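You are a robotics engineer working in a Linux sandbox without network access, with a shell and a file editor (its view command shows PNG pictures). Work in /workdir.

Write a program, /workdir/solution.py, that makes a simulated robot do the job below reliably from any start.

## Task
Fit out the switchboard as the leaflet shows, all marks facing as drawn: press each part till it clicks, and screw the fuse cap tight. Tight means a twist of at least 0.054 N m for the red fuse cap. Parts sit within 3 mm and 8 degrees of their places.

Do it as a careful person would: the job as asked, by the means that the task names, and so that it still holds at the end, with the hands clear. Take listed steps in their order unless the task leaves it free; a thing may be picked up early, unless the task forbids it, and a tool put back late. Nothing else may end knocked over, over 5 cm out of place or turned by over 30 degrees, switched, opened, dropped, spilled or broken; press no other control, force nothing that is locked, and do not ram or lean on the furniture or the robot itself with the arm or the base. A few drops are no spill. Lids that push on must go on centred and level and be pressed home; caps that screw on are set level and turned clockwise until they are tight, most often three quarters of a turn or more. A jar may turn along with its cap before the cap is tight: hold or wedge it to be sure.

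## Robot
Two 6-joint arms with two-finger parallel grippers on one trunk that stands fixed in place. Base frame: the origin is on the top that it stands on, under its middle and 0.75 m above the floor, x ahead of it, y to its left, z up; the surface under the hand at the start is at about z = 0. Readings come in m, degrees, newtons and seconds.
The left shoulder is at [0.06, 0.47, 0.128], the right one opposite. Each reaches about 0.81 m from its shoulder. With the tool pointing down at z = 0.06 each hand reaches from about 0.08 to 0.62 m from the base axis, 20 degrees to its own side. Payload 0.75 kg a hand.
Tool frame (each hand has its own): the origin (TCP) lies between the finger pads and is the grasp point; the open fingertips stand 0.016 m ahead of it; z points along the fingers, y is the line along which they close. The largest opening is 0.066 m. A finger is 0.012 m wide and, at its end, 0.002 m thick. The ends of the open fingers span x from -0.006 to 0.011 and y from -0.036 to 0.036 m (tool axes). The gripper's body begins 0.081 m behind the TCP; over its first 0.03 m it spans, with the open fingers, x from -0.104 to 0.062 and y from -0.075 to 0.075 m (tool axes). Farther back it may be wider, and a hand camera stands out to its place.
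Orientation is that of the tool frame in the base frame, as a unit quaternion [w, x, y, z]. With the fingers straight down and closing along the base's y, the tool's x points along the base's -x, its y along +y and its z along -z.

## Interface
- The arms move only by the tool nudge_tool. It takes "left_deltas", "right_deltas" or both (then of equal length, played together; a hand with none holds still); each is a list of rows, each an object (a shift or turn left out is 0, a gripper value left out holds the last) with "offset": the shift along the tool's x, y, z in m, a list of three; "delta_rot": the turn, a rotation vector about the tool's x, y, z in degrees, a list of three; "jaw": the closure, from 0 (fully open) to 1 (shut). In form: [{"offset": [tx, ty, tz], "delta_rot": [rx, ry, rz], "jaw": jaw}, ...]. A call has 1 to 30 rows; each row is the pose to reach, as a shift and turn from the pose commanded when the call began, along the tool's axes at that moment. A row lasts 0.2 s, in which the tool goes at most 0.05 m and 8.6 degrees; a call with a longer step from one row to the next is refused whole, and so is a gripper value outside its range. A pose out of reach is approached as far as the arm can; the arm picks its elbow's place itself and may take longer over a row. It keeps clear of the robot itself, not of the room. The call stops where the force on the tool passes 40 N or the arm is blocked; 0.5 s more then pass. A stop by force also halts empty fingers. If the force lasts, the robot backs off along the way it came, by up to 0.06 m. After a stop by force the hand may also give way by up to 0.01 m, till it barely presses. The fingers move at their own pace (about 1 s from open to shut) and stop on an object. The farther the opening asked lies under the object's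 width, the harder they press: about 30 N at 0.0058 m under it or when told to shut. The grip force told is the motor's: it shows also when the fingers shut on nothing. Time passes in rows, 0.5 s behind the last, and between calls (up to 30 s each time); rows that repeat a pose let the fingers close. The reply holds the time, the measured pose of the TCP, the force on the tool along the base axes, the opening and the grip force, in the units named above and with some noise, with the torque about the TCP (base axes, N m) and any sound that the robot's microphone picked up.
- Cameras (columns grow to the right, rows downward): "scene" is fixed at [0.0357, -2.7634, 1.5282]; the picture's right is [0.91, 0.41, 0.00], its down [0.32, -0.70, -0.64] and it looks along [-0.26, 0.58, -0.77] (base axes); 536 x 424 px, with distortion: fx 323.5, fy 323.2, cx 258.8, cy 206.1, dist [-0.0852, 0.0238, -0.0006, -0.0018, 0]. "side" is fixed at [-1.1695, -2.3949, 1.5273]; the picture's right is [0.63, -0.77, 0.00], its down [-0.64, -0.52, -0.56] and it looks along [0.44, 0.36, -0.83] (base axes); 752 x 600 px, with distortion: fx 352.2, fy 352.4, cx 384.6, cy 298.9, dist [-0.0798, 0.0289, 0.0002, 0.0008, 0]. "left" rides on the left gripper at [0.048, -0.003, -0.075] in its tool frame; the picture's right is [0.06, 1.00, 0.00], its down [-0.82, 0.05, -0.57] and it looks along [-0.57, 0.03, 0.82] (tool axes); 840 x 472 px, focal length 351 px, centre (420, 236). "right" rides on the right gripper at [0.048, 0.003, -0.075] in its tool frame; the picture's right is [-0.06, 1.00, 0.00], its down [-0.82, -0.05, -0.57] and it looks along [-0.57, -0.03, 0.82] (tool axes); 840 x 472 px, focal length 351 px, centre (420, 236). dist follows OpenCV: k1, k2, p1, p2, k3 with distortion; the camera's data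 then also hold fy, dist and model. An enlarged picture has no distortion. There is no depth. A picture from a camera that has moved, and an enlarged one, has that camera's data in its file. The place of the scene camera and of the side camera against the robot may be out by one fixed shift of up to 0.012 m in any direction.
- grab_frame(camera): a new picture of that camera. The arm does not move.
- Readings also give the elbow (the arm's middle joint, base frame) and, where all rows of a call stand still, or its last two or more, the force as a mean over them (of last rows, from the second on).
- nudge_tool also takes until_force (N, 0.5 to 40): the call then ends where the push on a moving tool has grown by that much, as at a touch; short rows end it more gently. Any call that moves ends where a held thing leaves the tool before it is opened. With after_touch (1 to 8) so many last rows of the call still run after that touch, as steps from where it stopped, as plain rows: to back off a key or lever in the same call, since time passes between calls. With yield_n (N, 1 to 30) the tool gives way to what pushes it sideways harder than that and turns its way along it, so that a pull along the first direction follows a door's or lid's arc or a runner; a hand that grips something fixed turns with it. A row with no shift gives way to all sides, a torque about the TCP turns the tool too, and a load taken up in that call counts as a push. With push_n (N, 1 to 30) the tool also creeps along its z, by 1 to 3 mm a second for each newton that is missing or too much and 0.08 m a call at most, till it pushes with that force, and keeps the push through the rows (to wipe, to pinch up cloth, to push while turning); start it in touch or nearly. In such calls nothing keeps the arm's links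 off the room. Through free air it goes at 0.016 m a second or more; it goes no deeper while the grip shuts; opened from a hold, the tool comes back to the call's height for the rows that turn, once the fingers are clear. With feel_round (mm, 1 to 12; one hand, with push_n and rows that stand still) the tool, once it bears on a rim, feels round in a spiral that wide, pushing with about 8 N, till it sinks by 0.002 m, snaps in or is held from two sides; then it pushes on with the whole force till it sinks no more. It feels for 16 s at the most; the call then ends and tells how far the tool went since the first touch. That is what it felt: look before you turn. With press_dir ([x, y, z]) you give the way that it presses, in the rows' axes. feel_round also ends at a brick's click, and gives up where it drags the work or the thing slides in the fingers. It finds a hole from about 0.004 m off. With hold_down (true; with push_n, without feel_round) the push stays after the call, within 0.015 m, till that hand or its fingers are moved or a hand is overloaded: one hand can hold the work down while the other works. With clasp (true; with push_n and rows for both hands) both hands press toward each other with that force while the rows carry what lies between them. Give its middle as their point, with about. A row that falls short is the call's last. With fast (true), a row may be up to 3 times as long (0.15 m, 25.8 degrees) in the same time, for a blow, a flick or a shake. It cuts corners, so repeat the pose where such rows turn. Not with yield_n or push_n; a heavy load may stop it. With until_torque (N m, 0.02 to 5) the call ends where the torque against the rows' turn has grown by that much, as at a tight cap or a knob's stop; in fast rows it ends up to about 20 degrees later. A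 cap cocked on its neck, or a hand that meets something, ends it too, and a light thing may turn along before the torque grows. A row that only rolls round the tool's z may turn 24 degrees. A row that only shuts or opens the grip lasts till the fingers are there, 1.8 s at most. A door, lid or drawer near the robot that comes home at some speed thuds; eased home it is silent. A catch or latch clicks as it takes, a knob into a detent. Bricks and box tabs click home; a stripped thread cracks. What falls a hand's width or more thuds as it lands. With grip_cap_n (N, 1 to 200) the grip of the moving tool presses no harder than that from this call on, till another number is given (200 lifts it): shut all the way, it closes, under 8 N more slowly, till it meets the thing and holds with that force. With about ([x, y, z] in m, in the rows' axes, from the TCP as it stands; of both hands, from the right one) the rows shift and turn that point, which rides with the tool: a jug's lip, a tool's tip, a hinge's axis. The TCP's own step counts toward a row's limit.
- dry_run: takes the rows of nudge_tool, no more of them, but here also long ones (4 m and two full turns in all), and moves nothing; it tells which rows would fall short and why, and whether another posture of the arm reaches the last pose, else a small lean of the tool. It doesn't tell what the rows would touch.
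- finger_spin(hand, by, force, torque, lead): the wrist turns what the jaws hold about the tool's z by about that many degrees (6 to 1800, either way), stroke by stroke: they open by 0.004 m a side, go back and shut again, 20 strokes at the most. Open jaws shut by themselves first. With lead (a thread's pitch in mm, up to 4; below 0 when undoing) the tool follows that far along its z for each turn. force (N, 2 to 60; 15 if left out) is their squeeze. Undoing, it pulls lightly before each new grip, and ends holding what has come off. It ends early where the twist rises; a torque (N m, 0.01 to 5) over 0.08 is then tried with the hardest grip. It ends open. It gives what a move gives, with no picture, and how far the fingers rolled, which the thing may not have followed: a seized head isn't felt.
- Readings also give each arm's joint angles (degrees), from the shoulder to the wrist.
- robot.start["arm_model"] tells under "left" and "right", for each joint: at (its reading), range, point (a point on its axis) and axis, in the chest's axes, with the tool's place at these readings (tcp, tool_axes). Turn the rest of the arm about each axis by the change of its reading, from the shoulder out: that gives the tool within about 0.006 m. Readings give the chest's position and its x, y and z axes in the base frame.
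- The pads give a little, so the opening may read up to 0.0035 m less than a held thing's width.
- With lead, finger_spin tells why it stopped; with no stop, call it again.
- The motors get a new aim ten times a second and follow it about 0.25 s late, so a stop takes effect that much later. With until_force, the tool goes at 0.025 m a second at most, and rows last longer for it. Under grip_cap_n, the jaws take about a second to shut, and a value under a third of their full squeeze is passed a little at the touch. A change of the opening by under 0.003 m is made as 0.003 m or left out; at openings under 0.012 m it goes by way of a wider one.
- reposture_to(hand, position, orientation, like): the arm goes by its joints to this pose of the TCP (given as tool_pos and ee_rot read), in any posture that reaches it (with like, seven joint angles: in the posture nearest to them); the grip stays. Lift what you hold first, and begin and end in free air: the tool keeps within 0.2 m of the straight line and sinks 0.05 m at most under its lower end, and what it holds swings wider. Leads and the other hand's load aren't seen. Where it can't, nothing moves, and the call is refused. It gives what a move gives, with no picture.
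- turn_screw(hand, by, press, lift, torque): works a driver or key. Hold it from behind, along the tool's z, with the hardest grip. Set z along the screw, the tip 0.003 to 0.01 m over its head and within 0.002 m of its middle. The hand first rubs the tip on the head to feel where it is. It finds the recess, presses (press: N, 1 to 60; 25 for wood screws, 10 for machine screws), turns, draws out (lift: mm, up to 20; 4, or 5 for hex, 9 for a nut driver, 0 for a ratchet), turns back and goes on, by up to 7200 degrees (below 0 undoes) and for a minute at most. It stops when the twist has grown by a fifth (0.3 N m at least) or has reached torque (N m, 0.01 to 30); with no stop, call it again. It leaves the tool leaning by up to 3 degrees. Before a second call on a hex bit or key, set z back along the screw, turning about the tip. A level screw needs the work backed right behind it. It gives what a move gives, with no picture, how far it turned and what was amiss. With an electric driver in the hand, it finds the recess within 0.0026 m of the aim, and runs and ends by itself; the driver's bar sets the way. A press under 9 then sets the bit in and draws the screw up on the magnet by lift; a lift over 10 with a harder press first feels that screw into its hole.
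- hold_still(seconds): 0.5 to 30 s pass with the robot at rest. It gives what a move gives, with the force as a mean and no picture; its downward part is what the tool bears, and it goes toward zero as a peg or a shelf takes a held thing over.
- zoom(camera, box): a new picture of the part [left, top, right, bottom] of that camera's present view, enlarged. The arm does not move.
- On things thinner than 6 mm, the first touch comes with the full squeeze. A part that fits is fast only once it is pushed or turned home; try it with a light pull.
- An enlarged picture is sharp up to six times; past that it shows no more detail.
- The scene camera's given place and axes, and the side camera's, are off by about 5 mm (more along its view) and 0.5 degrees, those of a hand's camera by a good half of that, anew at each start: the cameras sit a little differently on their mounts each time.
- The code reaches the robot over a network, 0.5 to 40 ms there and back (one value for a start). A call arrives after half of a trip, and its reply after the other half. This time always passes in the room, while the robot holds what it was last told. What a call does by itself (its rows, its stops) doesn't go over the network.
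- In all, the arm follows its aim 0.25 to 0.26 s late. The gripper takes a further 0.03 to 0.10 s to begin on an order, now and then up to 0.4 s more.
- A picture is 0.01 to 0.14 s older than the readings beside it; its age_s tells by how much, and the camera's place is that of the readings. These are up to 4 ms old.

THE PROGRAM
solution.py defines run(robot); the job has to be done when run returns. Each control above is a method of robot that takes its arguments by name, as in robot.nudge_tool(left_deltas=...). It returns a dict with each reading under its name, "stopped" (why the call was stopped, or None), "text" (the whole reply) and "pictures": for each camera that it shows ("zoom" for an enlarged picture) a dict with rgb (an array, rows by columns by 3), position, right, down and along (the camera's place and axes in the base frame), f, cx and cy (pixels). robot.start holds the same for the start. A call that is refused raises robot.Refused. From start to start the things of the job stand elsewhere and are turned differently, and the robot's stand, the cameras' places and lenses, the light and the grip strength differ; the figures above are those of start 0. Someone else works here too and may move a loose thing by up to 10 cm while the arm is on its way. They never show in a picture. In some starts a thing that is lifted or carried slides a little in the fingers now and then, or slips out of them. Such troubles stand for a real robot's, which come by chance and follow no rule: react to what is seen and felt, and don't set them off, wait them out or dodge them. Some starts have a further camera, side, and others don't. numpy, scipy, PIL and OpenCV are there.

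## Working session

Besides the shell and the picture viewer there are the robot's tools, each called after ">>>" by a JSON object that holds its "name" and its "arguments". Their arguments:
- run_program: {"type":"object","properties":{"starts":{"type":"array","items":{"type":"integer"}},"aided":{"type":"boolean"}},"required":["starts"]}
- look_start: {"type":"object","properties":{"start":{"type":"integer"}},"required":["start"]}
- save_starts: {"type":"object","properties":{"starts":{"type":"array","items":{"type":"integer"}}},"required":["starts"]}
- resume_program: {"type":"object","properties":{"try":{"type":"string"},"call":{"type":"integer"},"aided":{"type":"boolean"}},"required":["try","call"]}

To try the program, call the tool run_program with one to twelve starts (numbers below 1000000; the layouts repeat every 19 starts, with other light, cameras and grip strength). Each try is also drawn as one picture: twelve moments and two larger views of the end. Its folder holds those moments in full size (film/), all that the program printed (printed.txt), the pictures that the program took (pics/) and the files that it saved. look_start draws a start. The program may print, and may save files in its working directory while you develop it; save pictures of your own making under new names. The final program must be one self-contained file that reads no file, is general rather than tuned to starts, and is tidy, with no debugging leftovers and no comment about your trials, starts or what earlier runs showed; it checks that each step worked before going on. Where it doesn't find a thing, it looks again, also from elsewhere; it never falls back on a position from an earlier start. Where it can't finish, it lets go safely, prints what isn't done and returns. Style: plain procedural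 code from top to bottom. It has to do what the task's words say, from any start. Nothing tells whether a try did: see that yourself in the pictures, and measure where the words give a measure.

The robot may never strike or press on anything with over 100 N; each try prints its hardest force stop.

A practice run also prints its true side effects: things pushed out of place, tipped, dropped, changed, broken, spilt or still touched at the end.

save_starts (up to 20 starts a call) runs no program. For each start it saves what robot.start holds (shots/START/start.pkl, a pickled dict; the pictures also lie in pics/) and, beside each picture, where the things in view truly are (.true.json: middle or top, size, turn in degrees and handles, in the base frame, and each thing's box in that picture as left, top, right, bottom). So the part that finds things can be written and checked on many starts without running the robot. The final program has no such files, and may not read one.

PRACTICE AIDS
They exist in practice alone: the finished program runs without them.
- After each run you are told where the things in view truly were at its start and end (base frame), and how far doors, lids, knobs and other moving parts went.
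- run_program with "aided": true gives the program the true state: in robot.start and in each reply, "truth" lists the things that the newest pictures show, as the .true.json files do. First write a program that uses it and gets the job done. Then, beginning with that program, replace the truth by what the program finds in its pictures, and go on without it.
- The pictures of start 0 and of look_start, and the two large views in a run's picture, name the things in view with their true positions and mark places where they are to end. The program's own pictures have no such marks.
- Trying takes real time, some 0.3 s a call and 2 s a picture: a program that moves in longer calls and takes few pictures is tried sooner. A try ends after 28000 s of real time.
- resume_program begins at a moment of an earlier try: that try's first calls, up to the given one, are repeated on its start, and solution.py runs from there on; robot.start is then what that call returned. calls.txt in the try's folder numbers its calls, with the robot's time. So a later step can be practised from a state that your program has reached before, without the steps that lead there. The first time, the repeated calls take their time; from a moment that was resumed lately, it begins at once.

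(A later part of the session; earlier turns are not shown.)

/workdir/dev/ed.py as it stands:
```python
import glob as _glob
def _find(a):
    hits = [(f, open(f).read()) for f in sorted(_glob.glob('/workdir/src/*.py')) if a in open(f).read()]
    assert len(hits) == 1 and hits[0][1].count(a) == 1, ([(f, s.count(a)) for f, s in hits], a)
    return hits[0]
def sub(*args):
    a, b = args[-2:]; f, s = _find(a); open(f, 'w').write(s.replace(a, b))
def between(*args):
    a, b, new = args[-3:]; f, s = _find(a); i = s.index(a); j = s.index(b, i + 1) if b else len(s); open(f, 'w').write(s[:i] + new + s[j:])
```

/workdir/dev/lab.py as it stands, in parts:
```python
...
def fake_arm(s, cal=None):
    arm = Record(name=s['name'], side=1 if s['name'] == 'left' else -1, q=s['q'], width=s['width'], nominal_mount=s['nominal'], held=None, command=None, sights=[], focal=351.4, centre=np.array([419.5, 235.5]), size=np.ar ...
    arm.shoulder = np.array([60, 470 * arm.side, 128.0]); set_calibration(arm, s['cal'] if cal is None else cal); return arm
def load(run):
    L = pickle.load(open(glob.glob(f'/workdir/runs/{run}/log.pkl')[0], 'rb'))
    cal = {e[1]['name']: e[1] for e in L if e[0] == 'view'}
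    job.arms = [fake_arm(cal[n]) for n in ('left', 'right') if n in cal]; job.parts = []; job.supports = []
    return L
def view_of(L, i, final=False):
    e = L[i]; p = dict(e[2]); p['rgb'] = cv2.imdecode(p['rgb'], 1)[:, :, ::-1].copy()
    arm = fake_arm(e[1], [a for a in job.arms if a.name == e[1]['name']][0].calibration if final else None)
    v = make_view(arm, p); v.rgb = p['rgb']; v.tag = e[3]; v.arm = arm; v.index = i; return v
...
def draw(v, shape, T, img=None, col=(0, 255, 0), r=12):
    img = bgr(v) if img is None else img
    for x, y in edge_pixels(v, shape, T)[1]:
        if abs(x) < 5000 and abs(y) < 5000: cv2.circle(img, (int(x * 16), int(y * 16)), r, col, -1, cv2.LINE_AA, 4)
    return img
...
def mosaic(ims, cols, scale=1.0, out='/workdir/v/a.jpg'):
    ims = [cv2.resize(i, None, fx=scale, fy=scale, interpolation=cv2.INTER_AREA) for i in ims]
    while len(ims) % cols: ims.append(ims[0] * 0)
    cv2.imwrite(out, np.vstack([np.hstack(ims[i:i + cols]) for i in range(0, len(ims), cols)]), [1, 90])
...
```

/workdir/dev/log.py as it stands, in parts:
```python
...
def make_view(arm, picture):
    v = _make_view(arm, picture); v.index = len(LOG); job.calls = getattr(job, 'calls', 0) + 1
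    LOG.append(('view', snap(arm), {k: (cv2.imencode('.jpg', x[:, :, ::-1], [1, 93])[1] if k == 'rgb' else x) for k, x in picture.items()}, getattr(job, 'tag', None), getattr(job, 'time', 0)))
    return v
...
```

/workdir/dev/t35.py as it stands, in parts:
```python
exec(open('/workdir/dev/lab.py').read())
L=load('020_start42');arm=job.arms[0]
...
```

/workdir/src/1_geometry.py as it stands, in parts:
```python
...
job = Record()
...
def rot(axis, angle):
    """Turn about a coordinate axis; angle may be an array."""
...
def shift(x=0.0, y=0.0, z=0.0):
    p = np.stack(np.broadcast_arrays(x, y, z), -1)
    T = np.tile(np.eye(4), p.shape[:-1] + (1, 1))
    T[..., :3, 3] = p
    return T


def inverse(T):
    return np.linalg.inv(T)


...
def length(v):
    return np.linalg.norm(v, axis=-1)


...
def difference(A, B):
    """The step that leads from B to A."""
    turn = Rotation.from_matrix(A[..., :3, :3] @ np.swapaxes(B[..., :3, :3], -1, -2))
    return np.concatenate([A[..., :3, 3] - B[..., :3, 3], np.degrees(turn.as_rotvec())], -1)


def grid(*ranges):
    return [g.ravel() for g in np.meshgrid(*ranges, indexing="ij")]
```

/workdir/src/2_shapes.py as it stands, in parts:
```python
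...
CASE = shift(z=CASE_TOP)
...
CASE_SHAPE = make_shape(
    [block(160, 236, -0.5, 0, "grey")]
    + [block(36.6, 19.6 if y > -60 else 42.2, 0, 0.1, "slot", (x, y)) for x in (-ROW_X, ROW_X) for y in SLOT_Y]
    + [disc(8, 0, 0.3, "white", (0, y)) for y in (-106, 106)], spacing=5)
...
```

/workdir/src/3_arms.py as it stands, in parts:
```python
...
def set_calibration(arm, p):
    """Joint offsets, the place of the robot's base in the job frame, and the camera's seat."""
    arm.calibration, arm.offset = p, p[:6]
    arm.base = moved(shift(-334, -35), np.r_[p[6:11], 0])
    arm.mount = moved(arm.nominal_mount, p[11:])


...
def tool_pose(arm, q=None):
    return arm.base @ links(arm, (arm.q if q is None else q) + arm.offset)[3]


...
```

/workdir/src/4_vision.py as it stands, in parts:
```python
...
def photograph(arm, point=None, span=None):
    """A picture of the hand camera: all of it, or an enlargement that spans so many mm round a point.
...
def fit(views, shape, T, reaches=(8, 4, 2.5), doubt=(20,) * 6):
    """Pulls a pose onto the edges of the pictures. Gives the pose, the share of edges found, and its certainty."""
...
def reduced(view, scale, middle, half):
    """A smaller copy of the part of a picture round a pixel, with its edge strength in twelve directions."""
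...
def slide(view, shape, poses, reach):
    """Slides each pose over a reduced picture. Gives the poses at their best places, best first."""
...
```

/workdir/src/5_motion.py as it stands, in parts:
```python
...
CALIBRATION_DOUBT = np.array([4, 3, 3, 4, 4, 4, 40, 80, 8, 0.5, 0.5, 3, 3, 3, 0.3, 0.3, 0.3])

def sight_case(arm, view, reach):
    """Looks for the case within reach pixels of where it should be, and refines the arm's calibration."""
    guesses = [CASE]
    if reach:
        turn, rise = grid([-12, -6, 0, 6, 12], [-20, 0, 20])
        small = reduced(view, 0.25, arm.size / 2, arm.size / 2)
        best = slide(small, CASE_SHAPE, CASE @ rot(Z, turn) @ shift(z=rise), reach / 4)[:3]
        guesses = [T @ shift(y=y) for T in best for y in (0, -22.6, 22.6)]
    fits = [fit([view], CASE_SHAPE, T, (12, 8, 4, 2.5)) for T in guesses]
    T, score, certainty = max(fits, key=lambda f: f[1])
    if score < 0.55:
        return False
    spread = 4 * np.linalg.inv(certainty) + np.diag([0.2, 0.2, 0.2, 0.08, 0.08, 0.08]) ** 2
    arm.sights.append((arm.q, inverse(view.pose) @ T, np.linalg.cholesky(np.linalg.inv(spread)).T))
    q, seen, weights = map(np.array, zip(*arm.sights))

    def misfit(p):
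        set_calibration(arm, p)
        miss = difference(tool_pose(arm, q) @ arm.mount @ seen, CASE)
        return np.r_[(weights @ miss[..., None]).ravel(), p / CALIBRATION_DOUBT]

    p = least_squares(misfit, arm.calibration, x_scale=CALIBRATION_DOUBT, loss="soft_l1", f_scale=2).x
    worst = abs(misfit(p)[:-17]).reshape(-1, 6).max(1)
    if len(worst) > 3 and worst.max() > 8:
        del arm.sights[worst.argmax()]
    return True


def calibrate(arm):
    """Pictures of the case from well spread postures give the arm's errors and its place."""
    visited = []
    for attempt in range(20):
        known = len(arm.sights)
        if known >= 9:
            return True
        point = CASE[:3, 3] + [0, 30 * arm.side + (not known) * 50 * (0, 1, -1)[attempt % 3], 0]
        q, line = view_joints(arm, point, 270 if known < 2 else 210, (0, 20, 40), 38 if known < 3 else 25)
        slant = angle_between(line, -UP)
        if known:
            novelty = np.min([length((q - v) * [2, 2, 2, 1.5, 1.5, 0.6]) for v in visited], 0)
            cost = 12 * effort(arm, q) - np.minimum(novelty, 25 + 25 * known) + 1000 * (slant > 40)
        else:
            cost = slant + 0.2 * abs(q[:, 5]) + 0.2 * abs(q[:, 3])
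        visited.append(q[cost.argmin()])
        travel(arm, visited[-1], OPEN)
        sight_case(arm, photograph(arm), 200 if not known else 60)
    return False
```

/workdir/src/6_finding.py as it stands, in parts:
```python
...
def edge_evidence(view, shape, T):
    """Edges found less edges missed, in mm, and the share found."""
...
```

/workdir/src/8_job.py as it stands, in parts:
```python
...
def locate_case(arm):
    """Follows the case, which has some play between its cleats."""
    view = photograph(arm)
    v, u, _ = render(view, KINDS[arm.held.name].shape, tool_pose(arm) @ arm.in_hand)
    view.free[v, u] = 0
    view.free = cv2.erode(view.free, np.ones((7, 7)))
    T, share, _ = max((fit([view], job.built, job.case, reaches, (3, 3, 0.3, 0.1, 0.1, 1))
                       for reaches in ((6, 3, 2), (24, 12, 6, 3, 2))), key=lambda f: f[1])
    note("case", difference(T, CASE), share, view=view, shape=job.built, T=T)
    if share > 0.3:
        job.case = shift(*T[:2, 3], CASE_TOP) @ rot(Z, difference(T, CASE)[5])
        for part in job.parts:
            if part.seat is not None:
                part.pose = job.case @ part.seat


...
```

```bash
cd /workdir; cat dev/lab.py; python3 - <<'E'
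import pickle
L=pickle.load(open('runs/023_start112/log.pkl','rb'))
import numpy as np
np.set_printoptions(precision=1,suppress=True,linewidth=200)
for i,e in enumerate(L):
    if e[0]=='view': print(i,e[1]['name'],e[1]['cal'])
E
python3 dev/show.py 023_start112 26 28 30 32 34 36 38 40 42 full
```

```text
import glob, pickle, time, sys
for f in sorted(glob.glob('/workdir/src/[1-8]*.py')): exec(compile(open(f).read(), f, 'exec'))
np.set_printoptions(precision=2, suppress=True, linewidth=200)
note = note_seen = checkpoint = log_reply = lambda *a, **k: None
job.failures, job.case, job.searches, job.built = [], CASE, 0, CASE_SHAPE
def fake_arm(s, cal=None):
    arm = Record(name=s['name'], side=1 if s['name'] == 'left' else -1, q=s['q'], width=s['width'], nominal_mount=s['nominal'], held=None, command=None, sights=[], focal=351.4, centre=np.array([419.5, 235.5]), size=np.array([840, 472]))
    arm.shoulder = np.array([60, 470 * arm.side, 128.0]); set_calibration(arm, s['cal'] if cal is None else cal); return arm
def load(run):
    L = pickle.load(open(glob.glob(f'/workdir/runs/{run}/log.pkl')[0], 'rb'))
    cal = {e[1]['name']: e[1] for e in L if e[0] == 'view'}
    job.arms = [fake_arm(cal[n]) for n in ('left', 'right') if n in cal]; job.parts = []; job.supports = []
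    return L
def view_of(L, i, final=False):
    e = L[i]; p = dict(e[2]); p['rgb'] = cv2.imdecode(p['rgb'], 1)[:, :, ::-1].copy()
    arm = fake_arm(e[1], [a for a in job.arms if a.name == e[1]['name']][0].calibration if final else None)
    v = make_view(arm, p); v.rgb = p['rgb']; v.tag = e[3]; v.arm = arm; v.index = i; return v
def views(L, pick=lambda tag: True):
    return [view_of(L, i) for i, e in enumerate(L) if e[0] == 'view' and pick(e[3])]
def bgr(v): return v.rgb[:, :, ::-1].copy()
def draw(v, shape, T, img=None, col=(0, 255, 0), r=12):
    img = bgr(v) if img is None else img
    for x, y in edge_pixels(v, shape, T)[1]:
        if abs(x) < 5000 and abs(y) < 5000: cv2.circle(img, (int(x * 16), int(y * 16)), r, col, -1, cv2.LINE_AA, 4)
    return img
def crop(v, img, point, span, size=256):
    u = pixels_of(v, point[None])[0]; d = apply(inverse(v.pose), point[None])[0, 2]; k = size / (span * v.focal / d)
    return cv2.warpAffine(img, np.array([[-k, 0, size / 2 + k * u[0]], [0, -k, size / 2 + k * u[1]]]), (size, size), flags=cv2.INTER_CUBIC)
def label(img, s):
    img = np.ascontiguousarray(img)
    for k, line in enumerate(str(s).split('\n')): cv2.putText(img, line, (3, 13 + 14 * k), 0, 0.45, (0, 0, 0), 3); cv2.putText(img, line, (3, 13 + 14 * k), 0, 0.45, (0, 255, 255), 1)
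    return img
def mosaic(ims, cols, scale=1.0, out='/workdir/v/a.jpg'):
    ims = [cv2.resize(i, None, fx=scale, fy=scale, interpolation=cv2.INTER_AREA) for i in ims]
    while len(ims) % cols: ims.append(ims[0] * 0)
    cv2.imwrite(out, np.vstack([np.hstack(ims[i:i + cols]) for i in range(0, len(ims), cols)]), [1, 90])
def ortho(v, z, x=(-330, 300), y=(-650, 520), res=1.0):
    gx, gy = np.meshgrid(np.arange(x[1], x[0], -res), np.arange(y[1], y[0], -res), indexing='ij')
    P = np.stack([gx, gy, gx * 0 + z], -1); uv = pixels_of(v, P)
    return sample(v.image, uv), is_free(v, uv), unit(v.pose[:3, 3] - P)[..., 2]
DATA = ['011_start%d' % s for s in (19, 22, 23, 27, 28, 29, 31, 32, 33, 35, 36)]
NAME={'white switch':'white switch','red switch':'red switch','orange pilot lamp':'lamp','green bell push':'bell push','grey blank':'blank','blue charging port':'charging port','black fuse holder':'fuse holder','three-pin outlet':'outlet','fan regulator':'regulator','blue regulator knob':'knob','red fuse cap':'fuse cap','ceramic fuse link':'fuse link','gold cover frame':'cover'}
def state_at(run, index, L):
    """restores the job's state from the last checkpoint before a picture"""
    n = sum(e[0] in ('act', 'view') for e in L[:index + 1])
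    calls = sorted(int(f.split('_')[-1][:-4]) for f in glob.glob(f'/workdir/runs/{run}/state_*.pkl'))
    vars(job).update(pickle.load(open(f'/workdir/runs/{run}/state_{max(c for c in calls if c <= n)}.pkl', 'rb'))); job.built = CASE_SHAPE
    for p in job.parts:
        if p.seat is not None: mark_fitted(p, p.seat)
4 left [0. 0. 0. 0. 0. 0. 0. 0. 0. 0. 0. 0. 0. 0. 0. 0. 0.]
6 left [0. 0. 0. 0. 0. 0. 0. 0. 0. 0. 0. 0. 0. 0. 0. 0. 0.]
8 left [-0.4  0.3  0.5 -0.6 -0.1  1.4  4.9 78.1 -0.5 -0.   0.   0.1 -0.   0.1 -0.  -0.   0. ]
10 left [ 0.4 -0.1  0.  -0.5  0.6  2.4  0.4 71.4 -4.4 -0.1  0.1  0.8 -0.3  1.9 -0.   0.   0. ]
12 left [ 0.1 -0.  -0.3 -0.6  0.8  2.2  2.1 74.  -3.4  0.1  0.1  0.1 -0.3  3.2 -0.1  0.1  0. ]
15 left [ 0.4  0.3 -0.6 -0.5  0.7  2.5 -0.3 76.  -0.1  0.1  0.2 -2.2  0.3  4.8 -0.1  0.1  0. ]
17 left [ 0.3  0.3 -0.4 -0.7  1.   2.4  0.2 75.6  0.6 -0.   0.1 -1.7  1.6  5.1 -0.3  0.   0. ]
19 left [ 0.3  0.4 -0.5 -0.7  1.   2.4  0.3 75.6  0.9 -0.1  0.  -1.8  1.6  4.9 -0.3  0.   0. ]
21 left [ 0.3  0.3 -0.5 -0.7  1.   2.4  0.2 76.   0.6  0.   0.1 -1.8  1.7  4.9 -0.3  0.1 -0. ]
23 left [ 0.3  0.3 -0.4 -0.6  0.9  2.4  0.1 75.6  0.7 -0.   0.1 -1.7  1.6  5.  -0.3  0.   0. ]
26 right [0. 0. 0. 0. 0. 0. 0. 0. 0. 0. 0. 0. 0. 0. 0. 0. 0.]
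28 right [-1.2  0.2 -0.2  1.  -1.4  2.2 -6.7 37.6 -0.7  0.   0.  -0.   0.1  0.1 -0.  -0.   0. ]
30 right [ -2.5 -29.   29.2   0.3  -0.6   0.8 139.4 105.8 -79.1   0.2   0.1  -1.9 101.6   0.9  -0.2  -0.1  -0.1]
32 right [ -2.5 -29.   29.2   0.3  -0.6   0.8 139.4 105.8 -79.1   0.2   0.1  -1.9 101.6   0.9  -0.2  -0.1  -0.1]
34 right [ -2.5 -29.   29.2   0.3  -0.6   0.8 139.4 105.8 -79.1   0.2   0.1  -1.9 101.6   0.9  -0.2  -0.1  -0.1]
36 right [ -2.5 -29.   29.2   0.3  -0.6   0.8 139.4 105.8 -79.1   0.2   0.1  -1.9 101.6   0.9  -0.2  -0.1  -0.1]
38 right [ -2.5 -29.   29.2   0.3  -0.6   0.8 139.4 105.8 -79.1   0.2   0.1  -1.9 101.6   0.9  -0.2  -0.1  -0.1]
40 right [ -2.5 -29.   29.2   0.3  -0.6   0.8 139.4 105.8 -79.1   0.2   0.1  -1.9 101.6   0.9  -0.2  -0.1  -0.1]
42 right [ -2.5 -29.   29.2   0.3  -0.6   0.8 139.4 105.8 -79.1   0.2   0.1  -1.9 101.6   0.9  -0.2  -0.1  -0.1]
52 right [ -2.5 -29.   29.2   0.3  -0.6   0.8 139.4 105.8 -79.1   0.2   0.1  -1.9 101.6   0.9  -0.2  -0.1  -0.1]
54 right [ -2.5 -29.   29.2   0.3  -0.6   0.8 139.4 105.8 -79.1   0.2   0.1  -1.9 101.6   0.9  -0.2  -0.1  -0.1]
56 right [ -2.5 -29.   29.2   0.3  -0.6   0.8 139.4 105.8 -79.1   0.2   0.1  -1.9 101.6   0.9  -0.2  -0.1  -0.1]
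58 right [ -2.5 -29.   29.2   0.3  -0.6   0.8 139.4 105.8 -79.1   0.2   0.1  -1.9 101.6   0.9  -0.2  -0.1  -0.1]
60 right [ -2.5 -29.   29.2   0.3  -0.6   0.8 139.4 105.8 -79.1   0.2   0.1  -1.9 101.6   0.9  -0.2  -0.1  -0.1]
62 right [ -2.5 -29.   29.2   0.3  -0.6   0.8 139.4 105.8 -79.1   0.2   0.1  -1.9 101.6   0.9  -0.2  -0.1  -0.1]
64 right [ -2.5 -29.   29.2   0.3  -0.6   0.8 139.4 105.8 -79.1   0.2   0.1  -1.9 101.6   0.9  -0.2  -0.1  -0.1]
66 right [ -2.5 -29.   29.2   0.3  -0.6   0.8 139.4 105.8 -79.1   0.2   0.1  -1.9 101.6   0.9  -0.2  -0.1  -0.1]
76 right [ -2.5 -29.   29.2   0.3  -0.6   0.8 139.4 105.8 -79.1   0.2   0.1  -1.9 101.6   0.9  -0.2  -0.1  -0.1]
78 right [ -2.5 -29.   29.2   0.3  -0.6   0.8 139.4 105.8 -79.1   0.2   0.1  -1.9 101.6   0.9  -0.2  -0.1  -0.1]
80 right [ -2.5 -29.   29.2   0.3  -0.6   0.8 139.4 105.8 -79.1   0.2   0.1  -1.9 101.6   0.9  -0.2  -0.1  -0.1]
84 right [ -2.5 -29.   29.2   0.3  -0.6   0.8 139.4 105.8 -79.1   0.2   0.1  -1.9 101.6   0.9  -0.2  -0.1  -0.1]
87 right [ -2.5 -29.   29.2   0.3  -0.6   0.8 139.4 105.8 -79.1   0.2   0.1  -1.9 101.6   0.9  -0.2  -0.1  -0.1]
```

View /workdir/v/a.jpg

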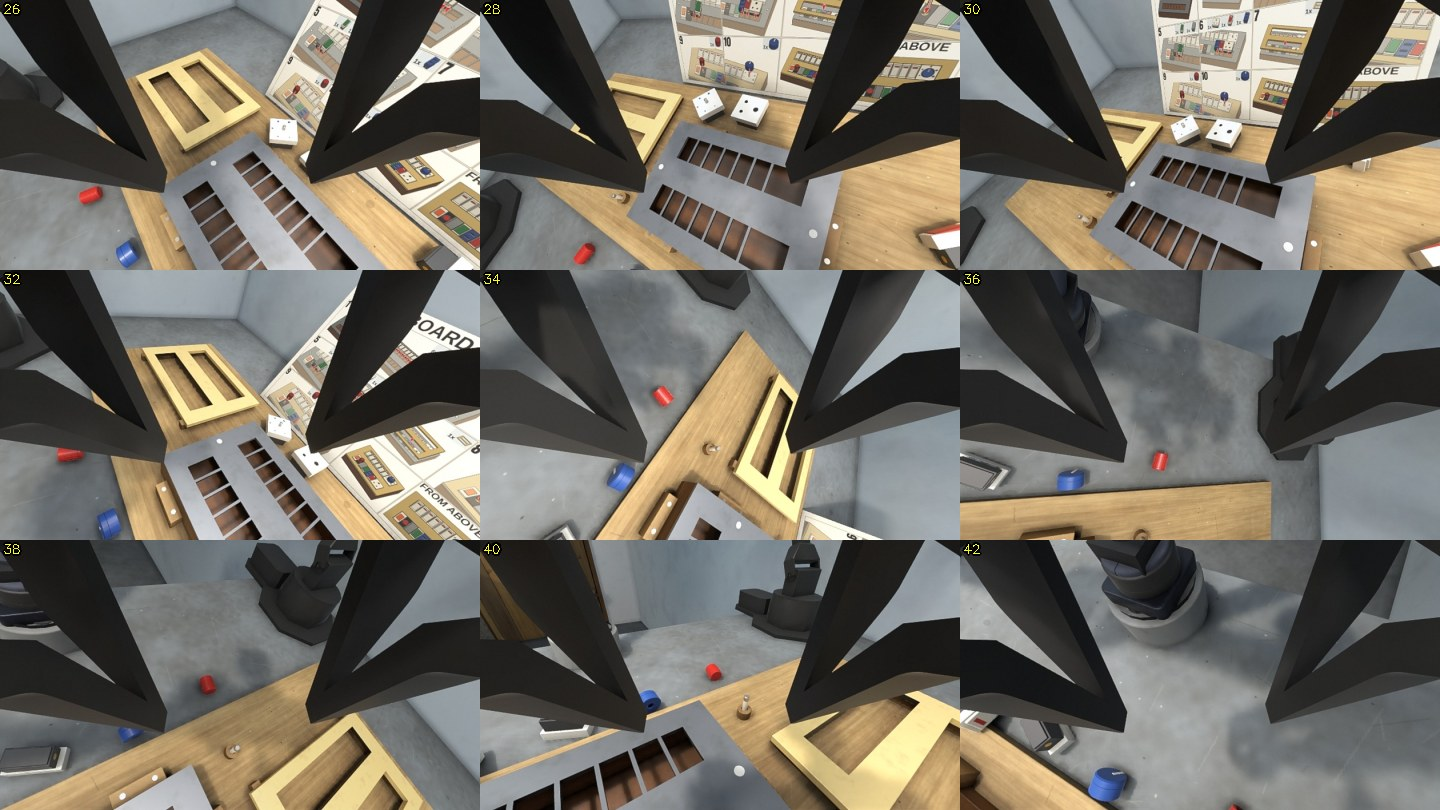

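```bash
cd /workdir; cat > dev/c1.py <<'E'
exec(open('/workdir/dev/lab.py').read())
L=load('023_start112')
ims=[]
for i in (4,6,26,28):
    v=view_of(L,i); arm=v.arm
    turn, rise = grid([-12, -6, 0, 6, 12], [-20, 0, 20])
    small = reduced(v, 0.25, arm.size / 2, arm.size / 2)
    best = slide(small, CASE_SHAPE, CASE @ rot(Z, turn) @ shift(z=rise), (200 if i!=28 else 60) / 4)[:3]
    guesses = [T @ shift(y=y) for T in best for y in (0, -22.6, 22.6)]
    fits = [fit([v], CASE_SHAPE, T, (12, 8, 4, 2.5)) for T in guesses]
    for T,s,c in fits: print(i,difference(T,CASE),round(s,2), round(edge_evidence(v,CASE_SHAPE,T)[0]))
    T=max(fits,key=lambda f:f[1])[0]
    ims.append(draw(v,CASE_SHAPE,T,r=24)[::-1,::-1])
mosaic(ims,2,0.8)
E
python3 dev/c1.py
```

```text
4 [  6.77 -37.29  -4.97   2.74  -6.71   3.25] 0.3 2
4 [  5.55 -54.33   4.1    1.77  -1.92   2.75] 0.49 128
4 [  6.96 -15.9   -6.3    0.13  -5.61   2.21] 0.3 -9
4 [ 3.24 -7.02  6.2  -0.31 -2.43  1.29] 0.31 7
4 [  3.92 -26.96   8.06  -0.64   0.     1.92] 0.44 93
4 [ 2.71 14.65  5.83  0.49 -2.13  1.59] 0.28 -15
4 [  4.74 -32.99   2.38   3.22  -3.38   3.44] 0.36 34
4 [  5.52 -54.12   4.29   1.78  -1.74   2.72] 0.5 133
4 [  3.49 -12.18   3.03   2.69  -3.31   3.5 ] 0.3 11
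6 [  6.04 -32.62   8.27  -0.63  -1.18   1.8 ] 0.49 122
6 [  6.77 -55.69   6.     1.82   0.36   1.5 ] 0.47 96
6 [  5.49 -10.52   7.26   0.46  -0.34   1.58] 0.39 60
6 [  6.75 -55.74   5.88   1.84   0.3    1.49] 0.46 96
6 [  7.45 -77.78   8.83  -0.76  -1.27   1.81] 0.85 298
6 [  6.06 -32.81   7.91  -0.72  -1.1    1.77] 0.5 124
6 [ 5.03 -4.76 17.05 -1.42 -6.82  1.93] 0.28 -14
6 [  6.14 -29.54  14.57   1.04  -2.15   2.1 ] 0.36 34
6 [ 5.18 19.84 22.54  2.32 -5.87  1.58] 0.23 -51
26 [ -4.91 -20.55   1.38   0.27  -0.17   3.3 ] 0.44 98
26 [ -3.58 -43.02   0.72  -1.48  -0.22   3.1 ] 0.61 195
26 [-7.66  0.17  7.77  6.59  0.32  4.91] 0.28 -22
26 [ -4.84 -20.51   1.06  -0.05  -0.25   3.2 ] 0.46 107
26 [ -3.58 -43.02   0.73  -1.45  -0.22   3.1 ] 0.6 195
26 [-6.05 -1.33  9.69  7.7  -3.4   2.82] 0.25 -33
26 [ -4.81 -20.47   0.08  -1.61  -0.19   3.1 ] 0.51 143
26 [ -3.58 -43.01   0.66  -1.58  -0.21   3.09] 0.61 197
26 [-6.08  2.08 -0.68 -1.75 -0.19  3.13] 0.43 82
28 [ -0.72 -20.     2.22  -0.14   0.09  -0.23] 0.68 252
28 [ -0.83 -42.54   2.06   0.25  -0.07  -0.23] 0.9 411
28 [-0.78  0.27  3.8   3.21 -0.85 -0.17] 0.42 71
28 [-0.67  2.65  2.24  0.25 -0.12 -0.22] 0.64 226
28 [ -0.72 -20.     2.23  -0.15   0.07  -0.23] 0.68 252
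28 [-0.6  25.24  2.3   0.13 -0.16 -0.21] 0.56 175
28 [-0.6  25.27  2.25  0.09 -0.16 -0.21] 0.56 174
28 [-0.66  2.66  2.24  0.25 -0.12 -0.22] 0.64 226
28 [-0.48 47.88  1.85 -0.46 -0.12 -0.23] 0.46 104
```

View /workdir/v/a.jpg

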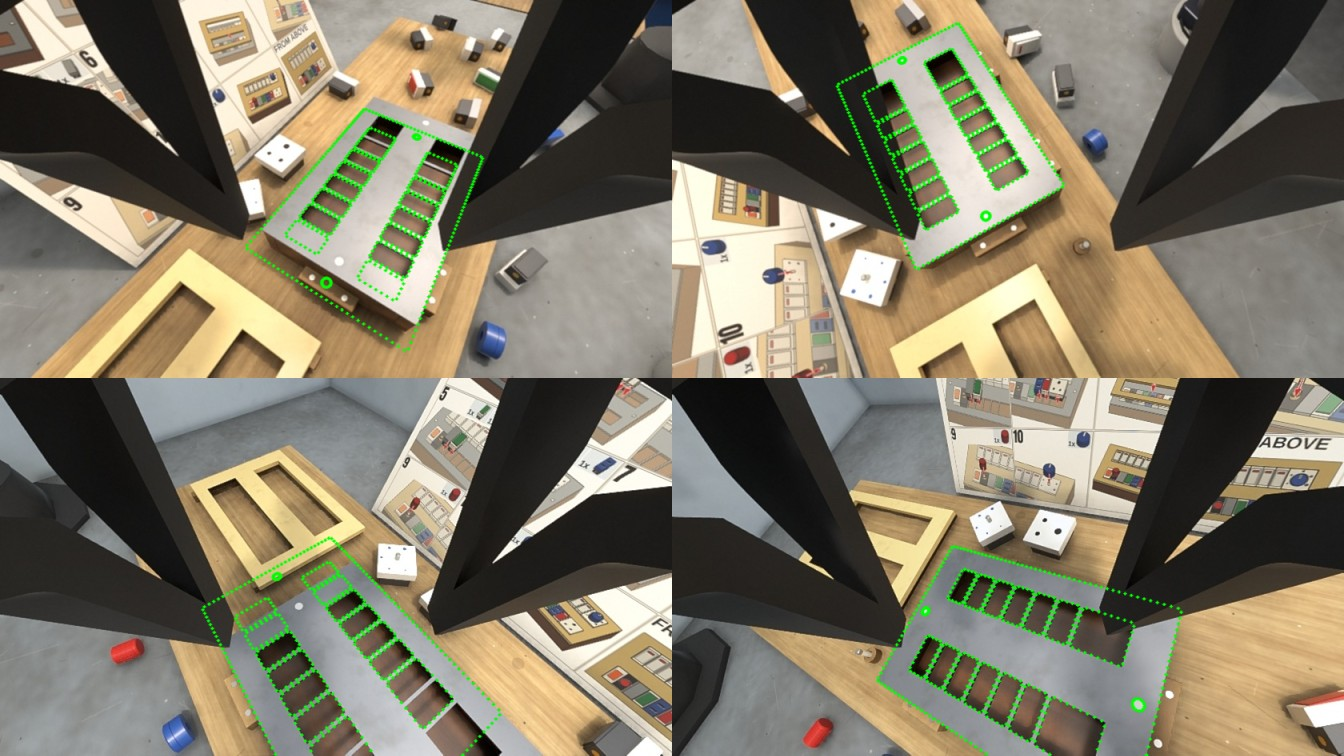

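```bash
cd /workdir; cat > /tmp/e.py <<'E'
exec(open('dev/ed.py').read())
between('def sight_case(arm, view, reach):', 'def calibrate(arm):', '''def solve_calibration(arm):
    """Fits the arm's errors to its sights of the case. Drops the oldest or worst while they contradict each other."""
    while arm.sights:
        q, seen, weights = map(np.array, zip(*arm.sights))

        def misfit(p):
            set_calibration(arm, p)
            miss = difference(tool_pose(arm, q) @ arm.mount @ seen, CASE)
            return np.r_[(weights @ miss[..., None]).ravel(), p / CALIBRATION_DOUBT]

        p = least_squares(misfit, np.zeros(17), x_scale=CALIBRATION_DOUBT).x
        worst = abs(misfit(p)[:-17]).reshape(-1, 6).max(1)
        if worst.max() < 8 and abs(p / CALIBRATION_DOUBT).max() < 4:
            return
        note("   !! sight dropped", worst, p)
        del arm.sights[worst.argmax() if len(worst) > 3 else 0]
    set_calibration(arm, np.zeros(17))


def find_case(view, reach):
    """The case within about reach mm of where it should be. Its slots look alike, so each is tried for each."""
    turn, rise, y = grid([-12, -6, 0, 6, 12], [-20, 0, 20], np.linspace(-reach, reach, 3))
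    half = np.array(view.free.shape[::-1]) / 2
    guesses = slide(reduced(view, 0.25, half, half), CASE_SHAPE, CASE @ shift(y=y, z=rise) @ rot(Z, turn), 20)[:3]
    for count in (4, 1, 0):
        best = max((fit([view], CASE_SHAPE, T, (12, 8, 4, 2.5)) for T in guesses), key=lambda f: f[1])
        guesses = best[0] @ shift(y=22.6 * np.arange(-count, count + 1))
    return best


''')
sub('''        sight_case(arm, photograph(arm), 200 if not known else 60)
''', '''        view = photograph(arm)
        T, share, certainty = find_case(view, 70 if known < 3 else 20)
        note("sight", difference(T, CASE), share, view=view, shape=CASE_SHAPE, T=T)
        if share > 0.6:
            spread = 4 * np.linalg.inv(certainty) + np.diag([0.2, 0.2, 0.2, 0.08, 0.08, 0.08]) ** 2
            arm.sights.append((arm.q, inverse(view.pose) @ T, np.linalg.cholesky(np.linalg.inv(spread)).T))
            solve_calibration(arm)
''')
E
python3 /tmp/e.py; cat > dev/c2.py <<'E'
exec(open('/workdir/dev/lab.py').read())
import os
from multiprocessing import Pool
def one(run):
    L=load(run); out=[]
    global note
    note=lambda *a,**k: out.append('      '+' '.join(map(str,a)))
    for name in ('left','right'):
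        idx=[i for i,e in enumerate(L[:120]) if e[0]=='view' and e[1]['name']==name][:10]
        cals=[L[i][1]['cal'] for i in idx]
        old=[a for a in job.arms if a.name==name][0].calibration
        arm=fake_arm(L[idx[0]][1],np.zeros(17)); sh=[]; t=time.time(); jumps=[]
        for i in idx[:9]:
            arm.q=L[i][1]['q']; arm.width=L[i][1]['width']
            p=dict(L[i][2]); p['rgb']=cv2.imdecode(p['rgb'],1)[:,:,::-1].copy()
            view=make_view(arm,p); known=len(arm.sights)
            T,share,certainty=find_case(view,70 if known<3 else 20); sh.append(round(share*100)); jumps.append(round(length(difference(T,CASE)[:3])))
            if share>0.6:
                spread = 4 * np.linalg.inv(certainty) + np.diag([0.2, 0.2, 0.2, 0.08, 0.08, 0.08]) ** 2
                arm.sights.append((arm.q, inverse(view.pose) @ T, np.linalg.cholesky(np.linalg.inv(spread)).T)); solve_calibration(arm)
        new=tool_pose(arm); z=abs(arm.calibration/CALIBRATION_DOUBT).max(); set_calibration(arm,old)
        out.append(f'{run} {name} n={len(arm.sights)} {sh} {jumps[:4]} z={z:.1f} diff {length(difference(new,tool_pose(arm))[:3]):.1f} {time.time()-t:.0f}s')
    return out
runs=[os.path.basename(os.path.dirname(f)) for f in sorted(glob.glob('/workdir/runs/02[023]*/log.pkl'))]
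with Pool(os.cpu_count()) as P:
    for o in P.imap(one,runs): print('\n'.join(o))
E
nproc; OMP_NUM_THREADS=1 timeout 570 python3 dev/c2.py
```

```text
2
020_start38 left n=9 [92, 89, 92, 93, 92, 94, 93, 92, 91] [28, 3, 2, 0] z=1.8 diff 0.5 4s
020_start38 right n=9 [90, 88, 87, 91, 87, 91, 91, 90, 93] [16, 2, 1, 1] z=1.3 diff 0.0 4s
020_start42 left n=9 [81, 78, 76, 80, 73, 81, 75, 77, 83] [36, 1, 2, 3] z=1.2 diff 0.0 4s
020_start42 right n=9 [88, 87, 86, 90, 86, 88, 91, 93, 90] [18, 3, 2, 1] z=2.1 diff 0.1 4s
020_start45 left n=9 [82, 82, 77, 81, 75, 84, 79, 81, 85] [33, 3, 2, 3] z=1.3 diff 0.0 4s
020_start45 right n=9 [79, 76, 76, 78, 76, 81, 80, 77, 83] [26, 1, 1, 1] z=0.8 diff 0.0 4s
020_start49 left n=9 [83, 85, 83, 81, 86, 85, 83, 86, 78] [72, 1, 1, 1] z=1.0 diff 0.1 4s
020_start49 right n=9 [90, 92, 90, 93, 91, 93, 91, 92, 93] [86, 3, 3, 2] z=1.4 diff 0.1 4s
022_start100 left n=9 [91, 92, 92, 93, 93, 92, 92, 90, 90] [74, 2, 1, 1] z=1.1 diff 0.1 4s
022_start100 right n=9 [84, 83, 84, 89, 89, 84, 86, 82, 88] [67, 1, 2, 3] z=0.9 diff 0.0 4s
022_start102 left n=9 [81, 82, 77, 74, 77, 81, 80, 80, 80] [34, 2, 1, 1] z=1.0 diff 0.0 4s
022_start102 right n=9 [85, 83, 82, 85, 84, 86, 85, 88, 87] [24, 1, 1, 3] z=0.9 diff 0.0 4s
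022_start103 left n=9 [89, 90, 82, 86, 90, 88, 90, 92, 90] [12, 3, 3, 2] z=1.4 diff 0.1 4s
022_start103 right n=9 [89, 90, 91, 93, 90, 91, 92, 90, 92] [16, 0, 2, 1] z=1.1 diff 0.0 3s
022_start104 left n=9 [89, 90, 88, 89, 91, 90, 90, 87, 87] [68, 2, 1, 3] z=2.0 diff 0.1 4s
022_start104 right n=9 [90, 90, 90, 92, 93, 91, 93, 89, 93] [78, 2, 2, 3] z=0.9 diff 0.0 4s
022_start105 left n=9 [89, 90, 90, 90, 93, 91, 90, 89, 91] [22, 1, 2, 3] z=1.0 diff 0.0 4s
022_start105 right n=9 [92, 93, 94, 95, 91, 95, 95, 92, 94] [27, 2, 1, 1] z=0.8 diff 0.0 3s
022_start106 left n=9 [90, 91, 91, 89, 92, 91, 91, 87, 88] [74, 2, 0, 0] z=0.9 diff 0.1 4s
022_start106 right n=9 [94, 95, 93, 95, 92, 94, 92, 93, 96] [88, 3, 1, 1] z=0.9 diff 0.0 4s
022_start108 left n=9 [83, 82, 80, 81, 81, 85, 86, 77, 77] [24, 1, 0, 1] z=0.7 diff 0.0 3s
022_start108 right n=9 [82, 81, 83, 80, 79, 87, 85, 85, 80] [29, 3, 3, 1] z=1.6 diff 0.1 4s
022_start109 left n=9 [86, 89, 88, 87, 90, 88, 88, 83, 85] [82, 1, 0, 1] z=0.9 diff 0.3 4s
022_start109 right n=9 [90, 89, 89, 92, 92, 90, 92, 89, 91] [84, 2, 4, 2] z=1.1 diff 0.0 4s
022_start110 left n=9 [89, 89, 89, 90, 87, 90, 90, 91, 90] [40, 2, 2, 1] z=1.0 diff 0.0 4s
022_start110 right n=9 [91, 92, 61, 95, 91, 92, 92, 94, 94] [14, 1, 1, 2] z=1.0 diff 0.3 4s
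022_start111 left n=9 [92, 93, 93, 92, 94, 96, 94, 94, 91] [26, 1, 1, 1] z=1.2 diff 0.0 4s
022_start111 right n=9 [82, 79, 79, 81, 80, 86, 85, 87, 86] [18, 2, 1, 5] z=1.8 diff 0.0 4s
023_start112 left n=9 [84, 85, 88, 85, 82, 87, 81, 85, 87] [77, 1, 4, 2] z=1.7 diff 0.1 4s
023_start112 right n=6 [89, 90, 91, 90, 93, 46, 34, 92, 32] [88, 3, 1, 1] z=2.3 diff 189.4 3s
023_start113 left n=9 [92, 93, 92, 93, 91, 92, 93, 93, 94] [66, 2, 0, 2] z=1.1 diff 0.0 4s
023_start113 right n=9 [92, 94, 93, 93, 94, 92, 95, 95, 95] [82, 9, 2, 2] z=1.5 diff 0.0 4s
023_start114 left n=9 [80, 72, 73, 79, 67, 80, 77, 81, 80] [19, 3, 2, 1] z=2.2 diff 0.1 4s
023_start114 right n=9 [83, 82, 82, 86, 81, 86, 86, 87, 83] [15, 1, 1, 1] z=0.7 diff 0.0 4s
023_start115 left n=9 [92, 94, 93, 95, 89, 93, 93, 94, 92] [22, 2, 2, 1] z=1.6 diff 0.0 3s
023_start115 right n=9 [91, 93, 94, 95, 92, 95, 95, 95, 93] [28, 1, 1, 0] z=1.2 diff 0.0 4s
023_start116 left n=9 [92, 94, 94, 93, 92, 93, 92, 90, 92] [61, 3, 1, 3] z=0.9 diff 0.0 4s
023_start116 right n=9 [86, 91, 90, 88, 90, 86, 91, 92, 89] [82, 7, 3, 1] z=1.3 diff 0.1 4s
023_start117 left n=9 [93, 94, 94, 94, 94, 95, 93, 94, 91] [84, 4, 3, 0] z=1.5 diff 0.1 4s
023_start117 right n=9 [90, 93, 92, 89, 90, 94, 89, 92, 94] [83, 2, 3, 1] z=1.3 diff 0.2 4s
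023_start118 left n=9 [92, 93, 93, 92, 93, 91, 94, 94, 92] [35, 2, 2, 1] z=1.9 diff 0.0 4s
023_start118 right n=9 [87, 87, 89, 93, 87, 91, 93, 93, 92] [18, 1, 1, 1] z=0.7 diff 0.0 3s
023_start119 left n=9 [90, 92, 91, 91, 92, 92, 93, 91, 91] [71, 2, 1, 1] z=0.9 diff 0.1 3s
023_start119 right n=9 [90, 89, 89, 92, 91, 93, 92, 89, 91] [63, 2, 3, 5] z=1.2 diff 0.0 3s
```

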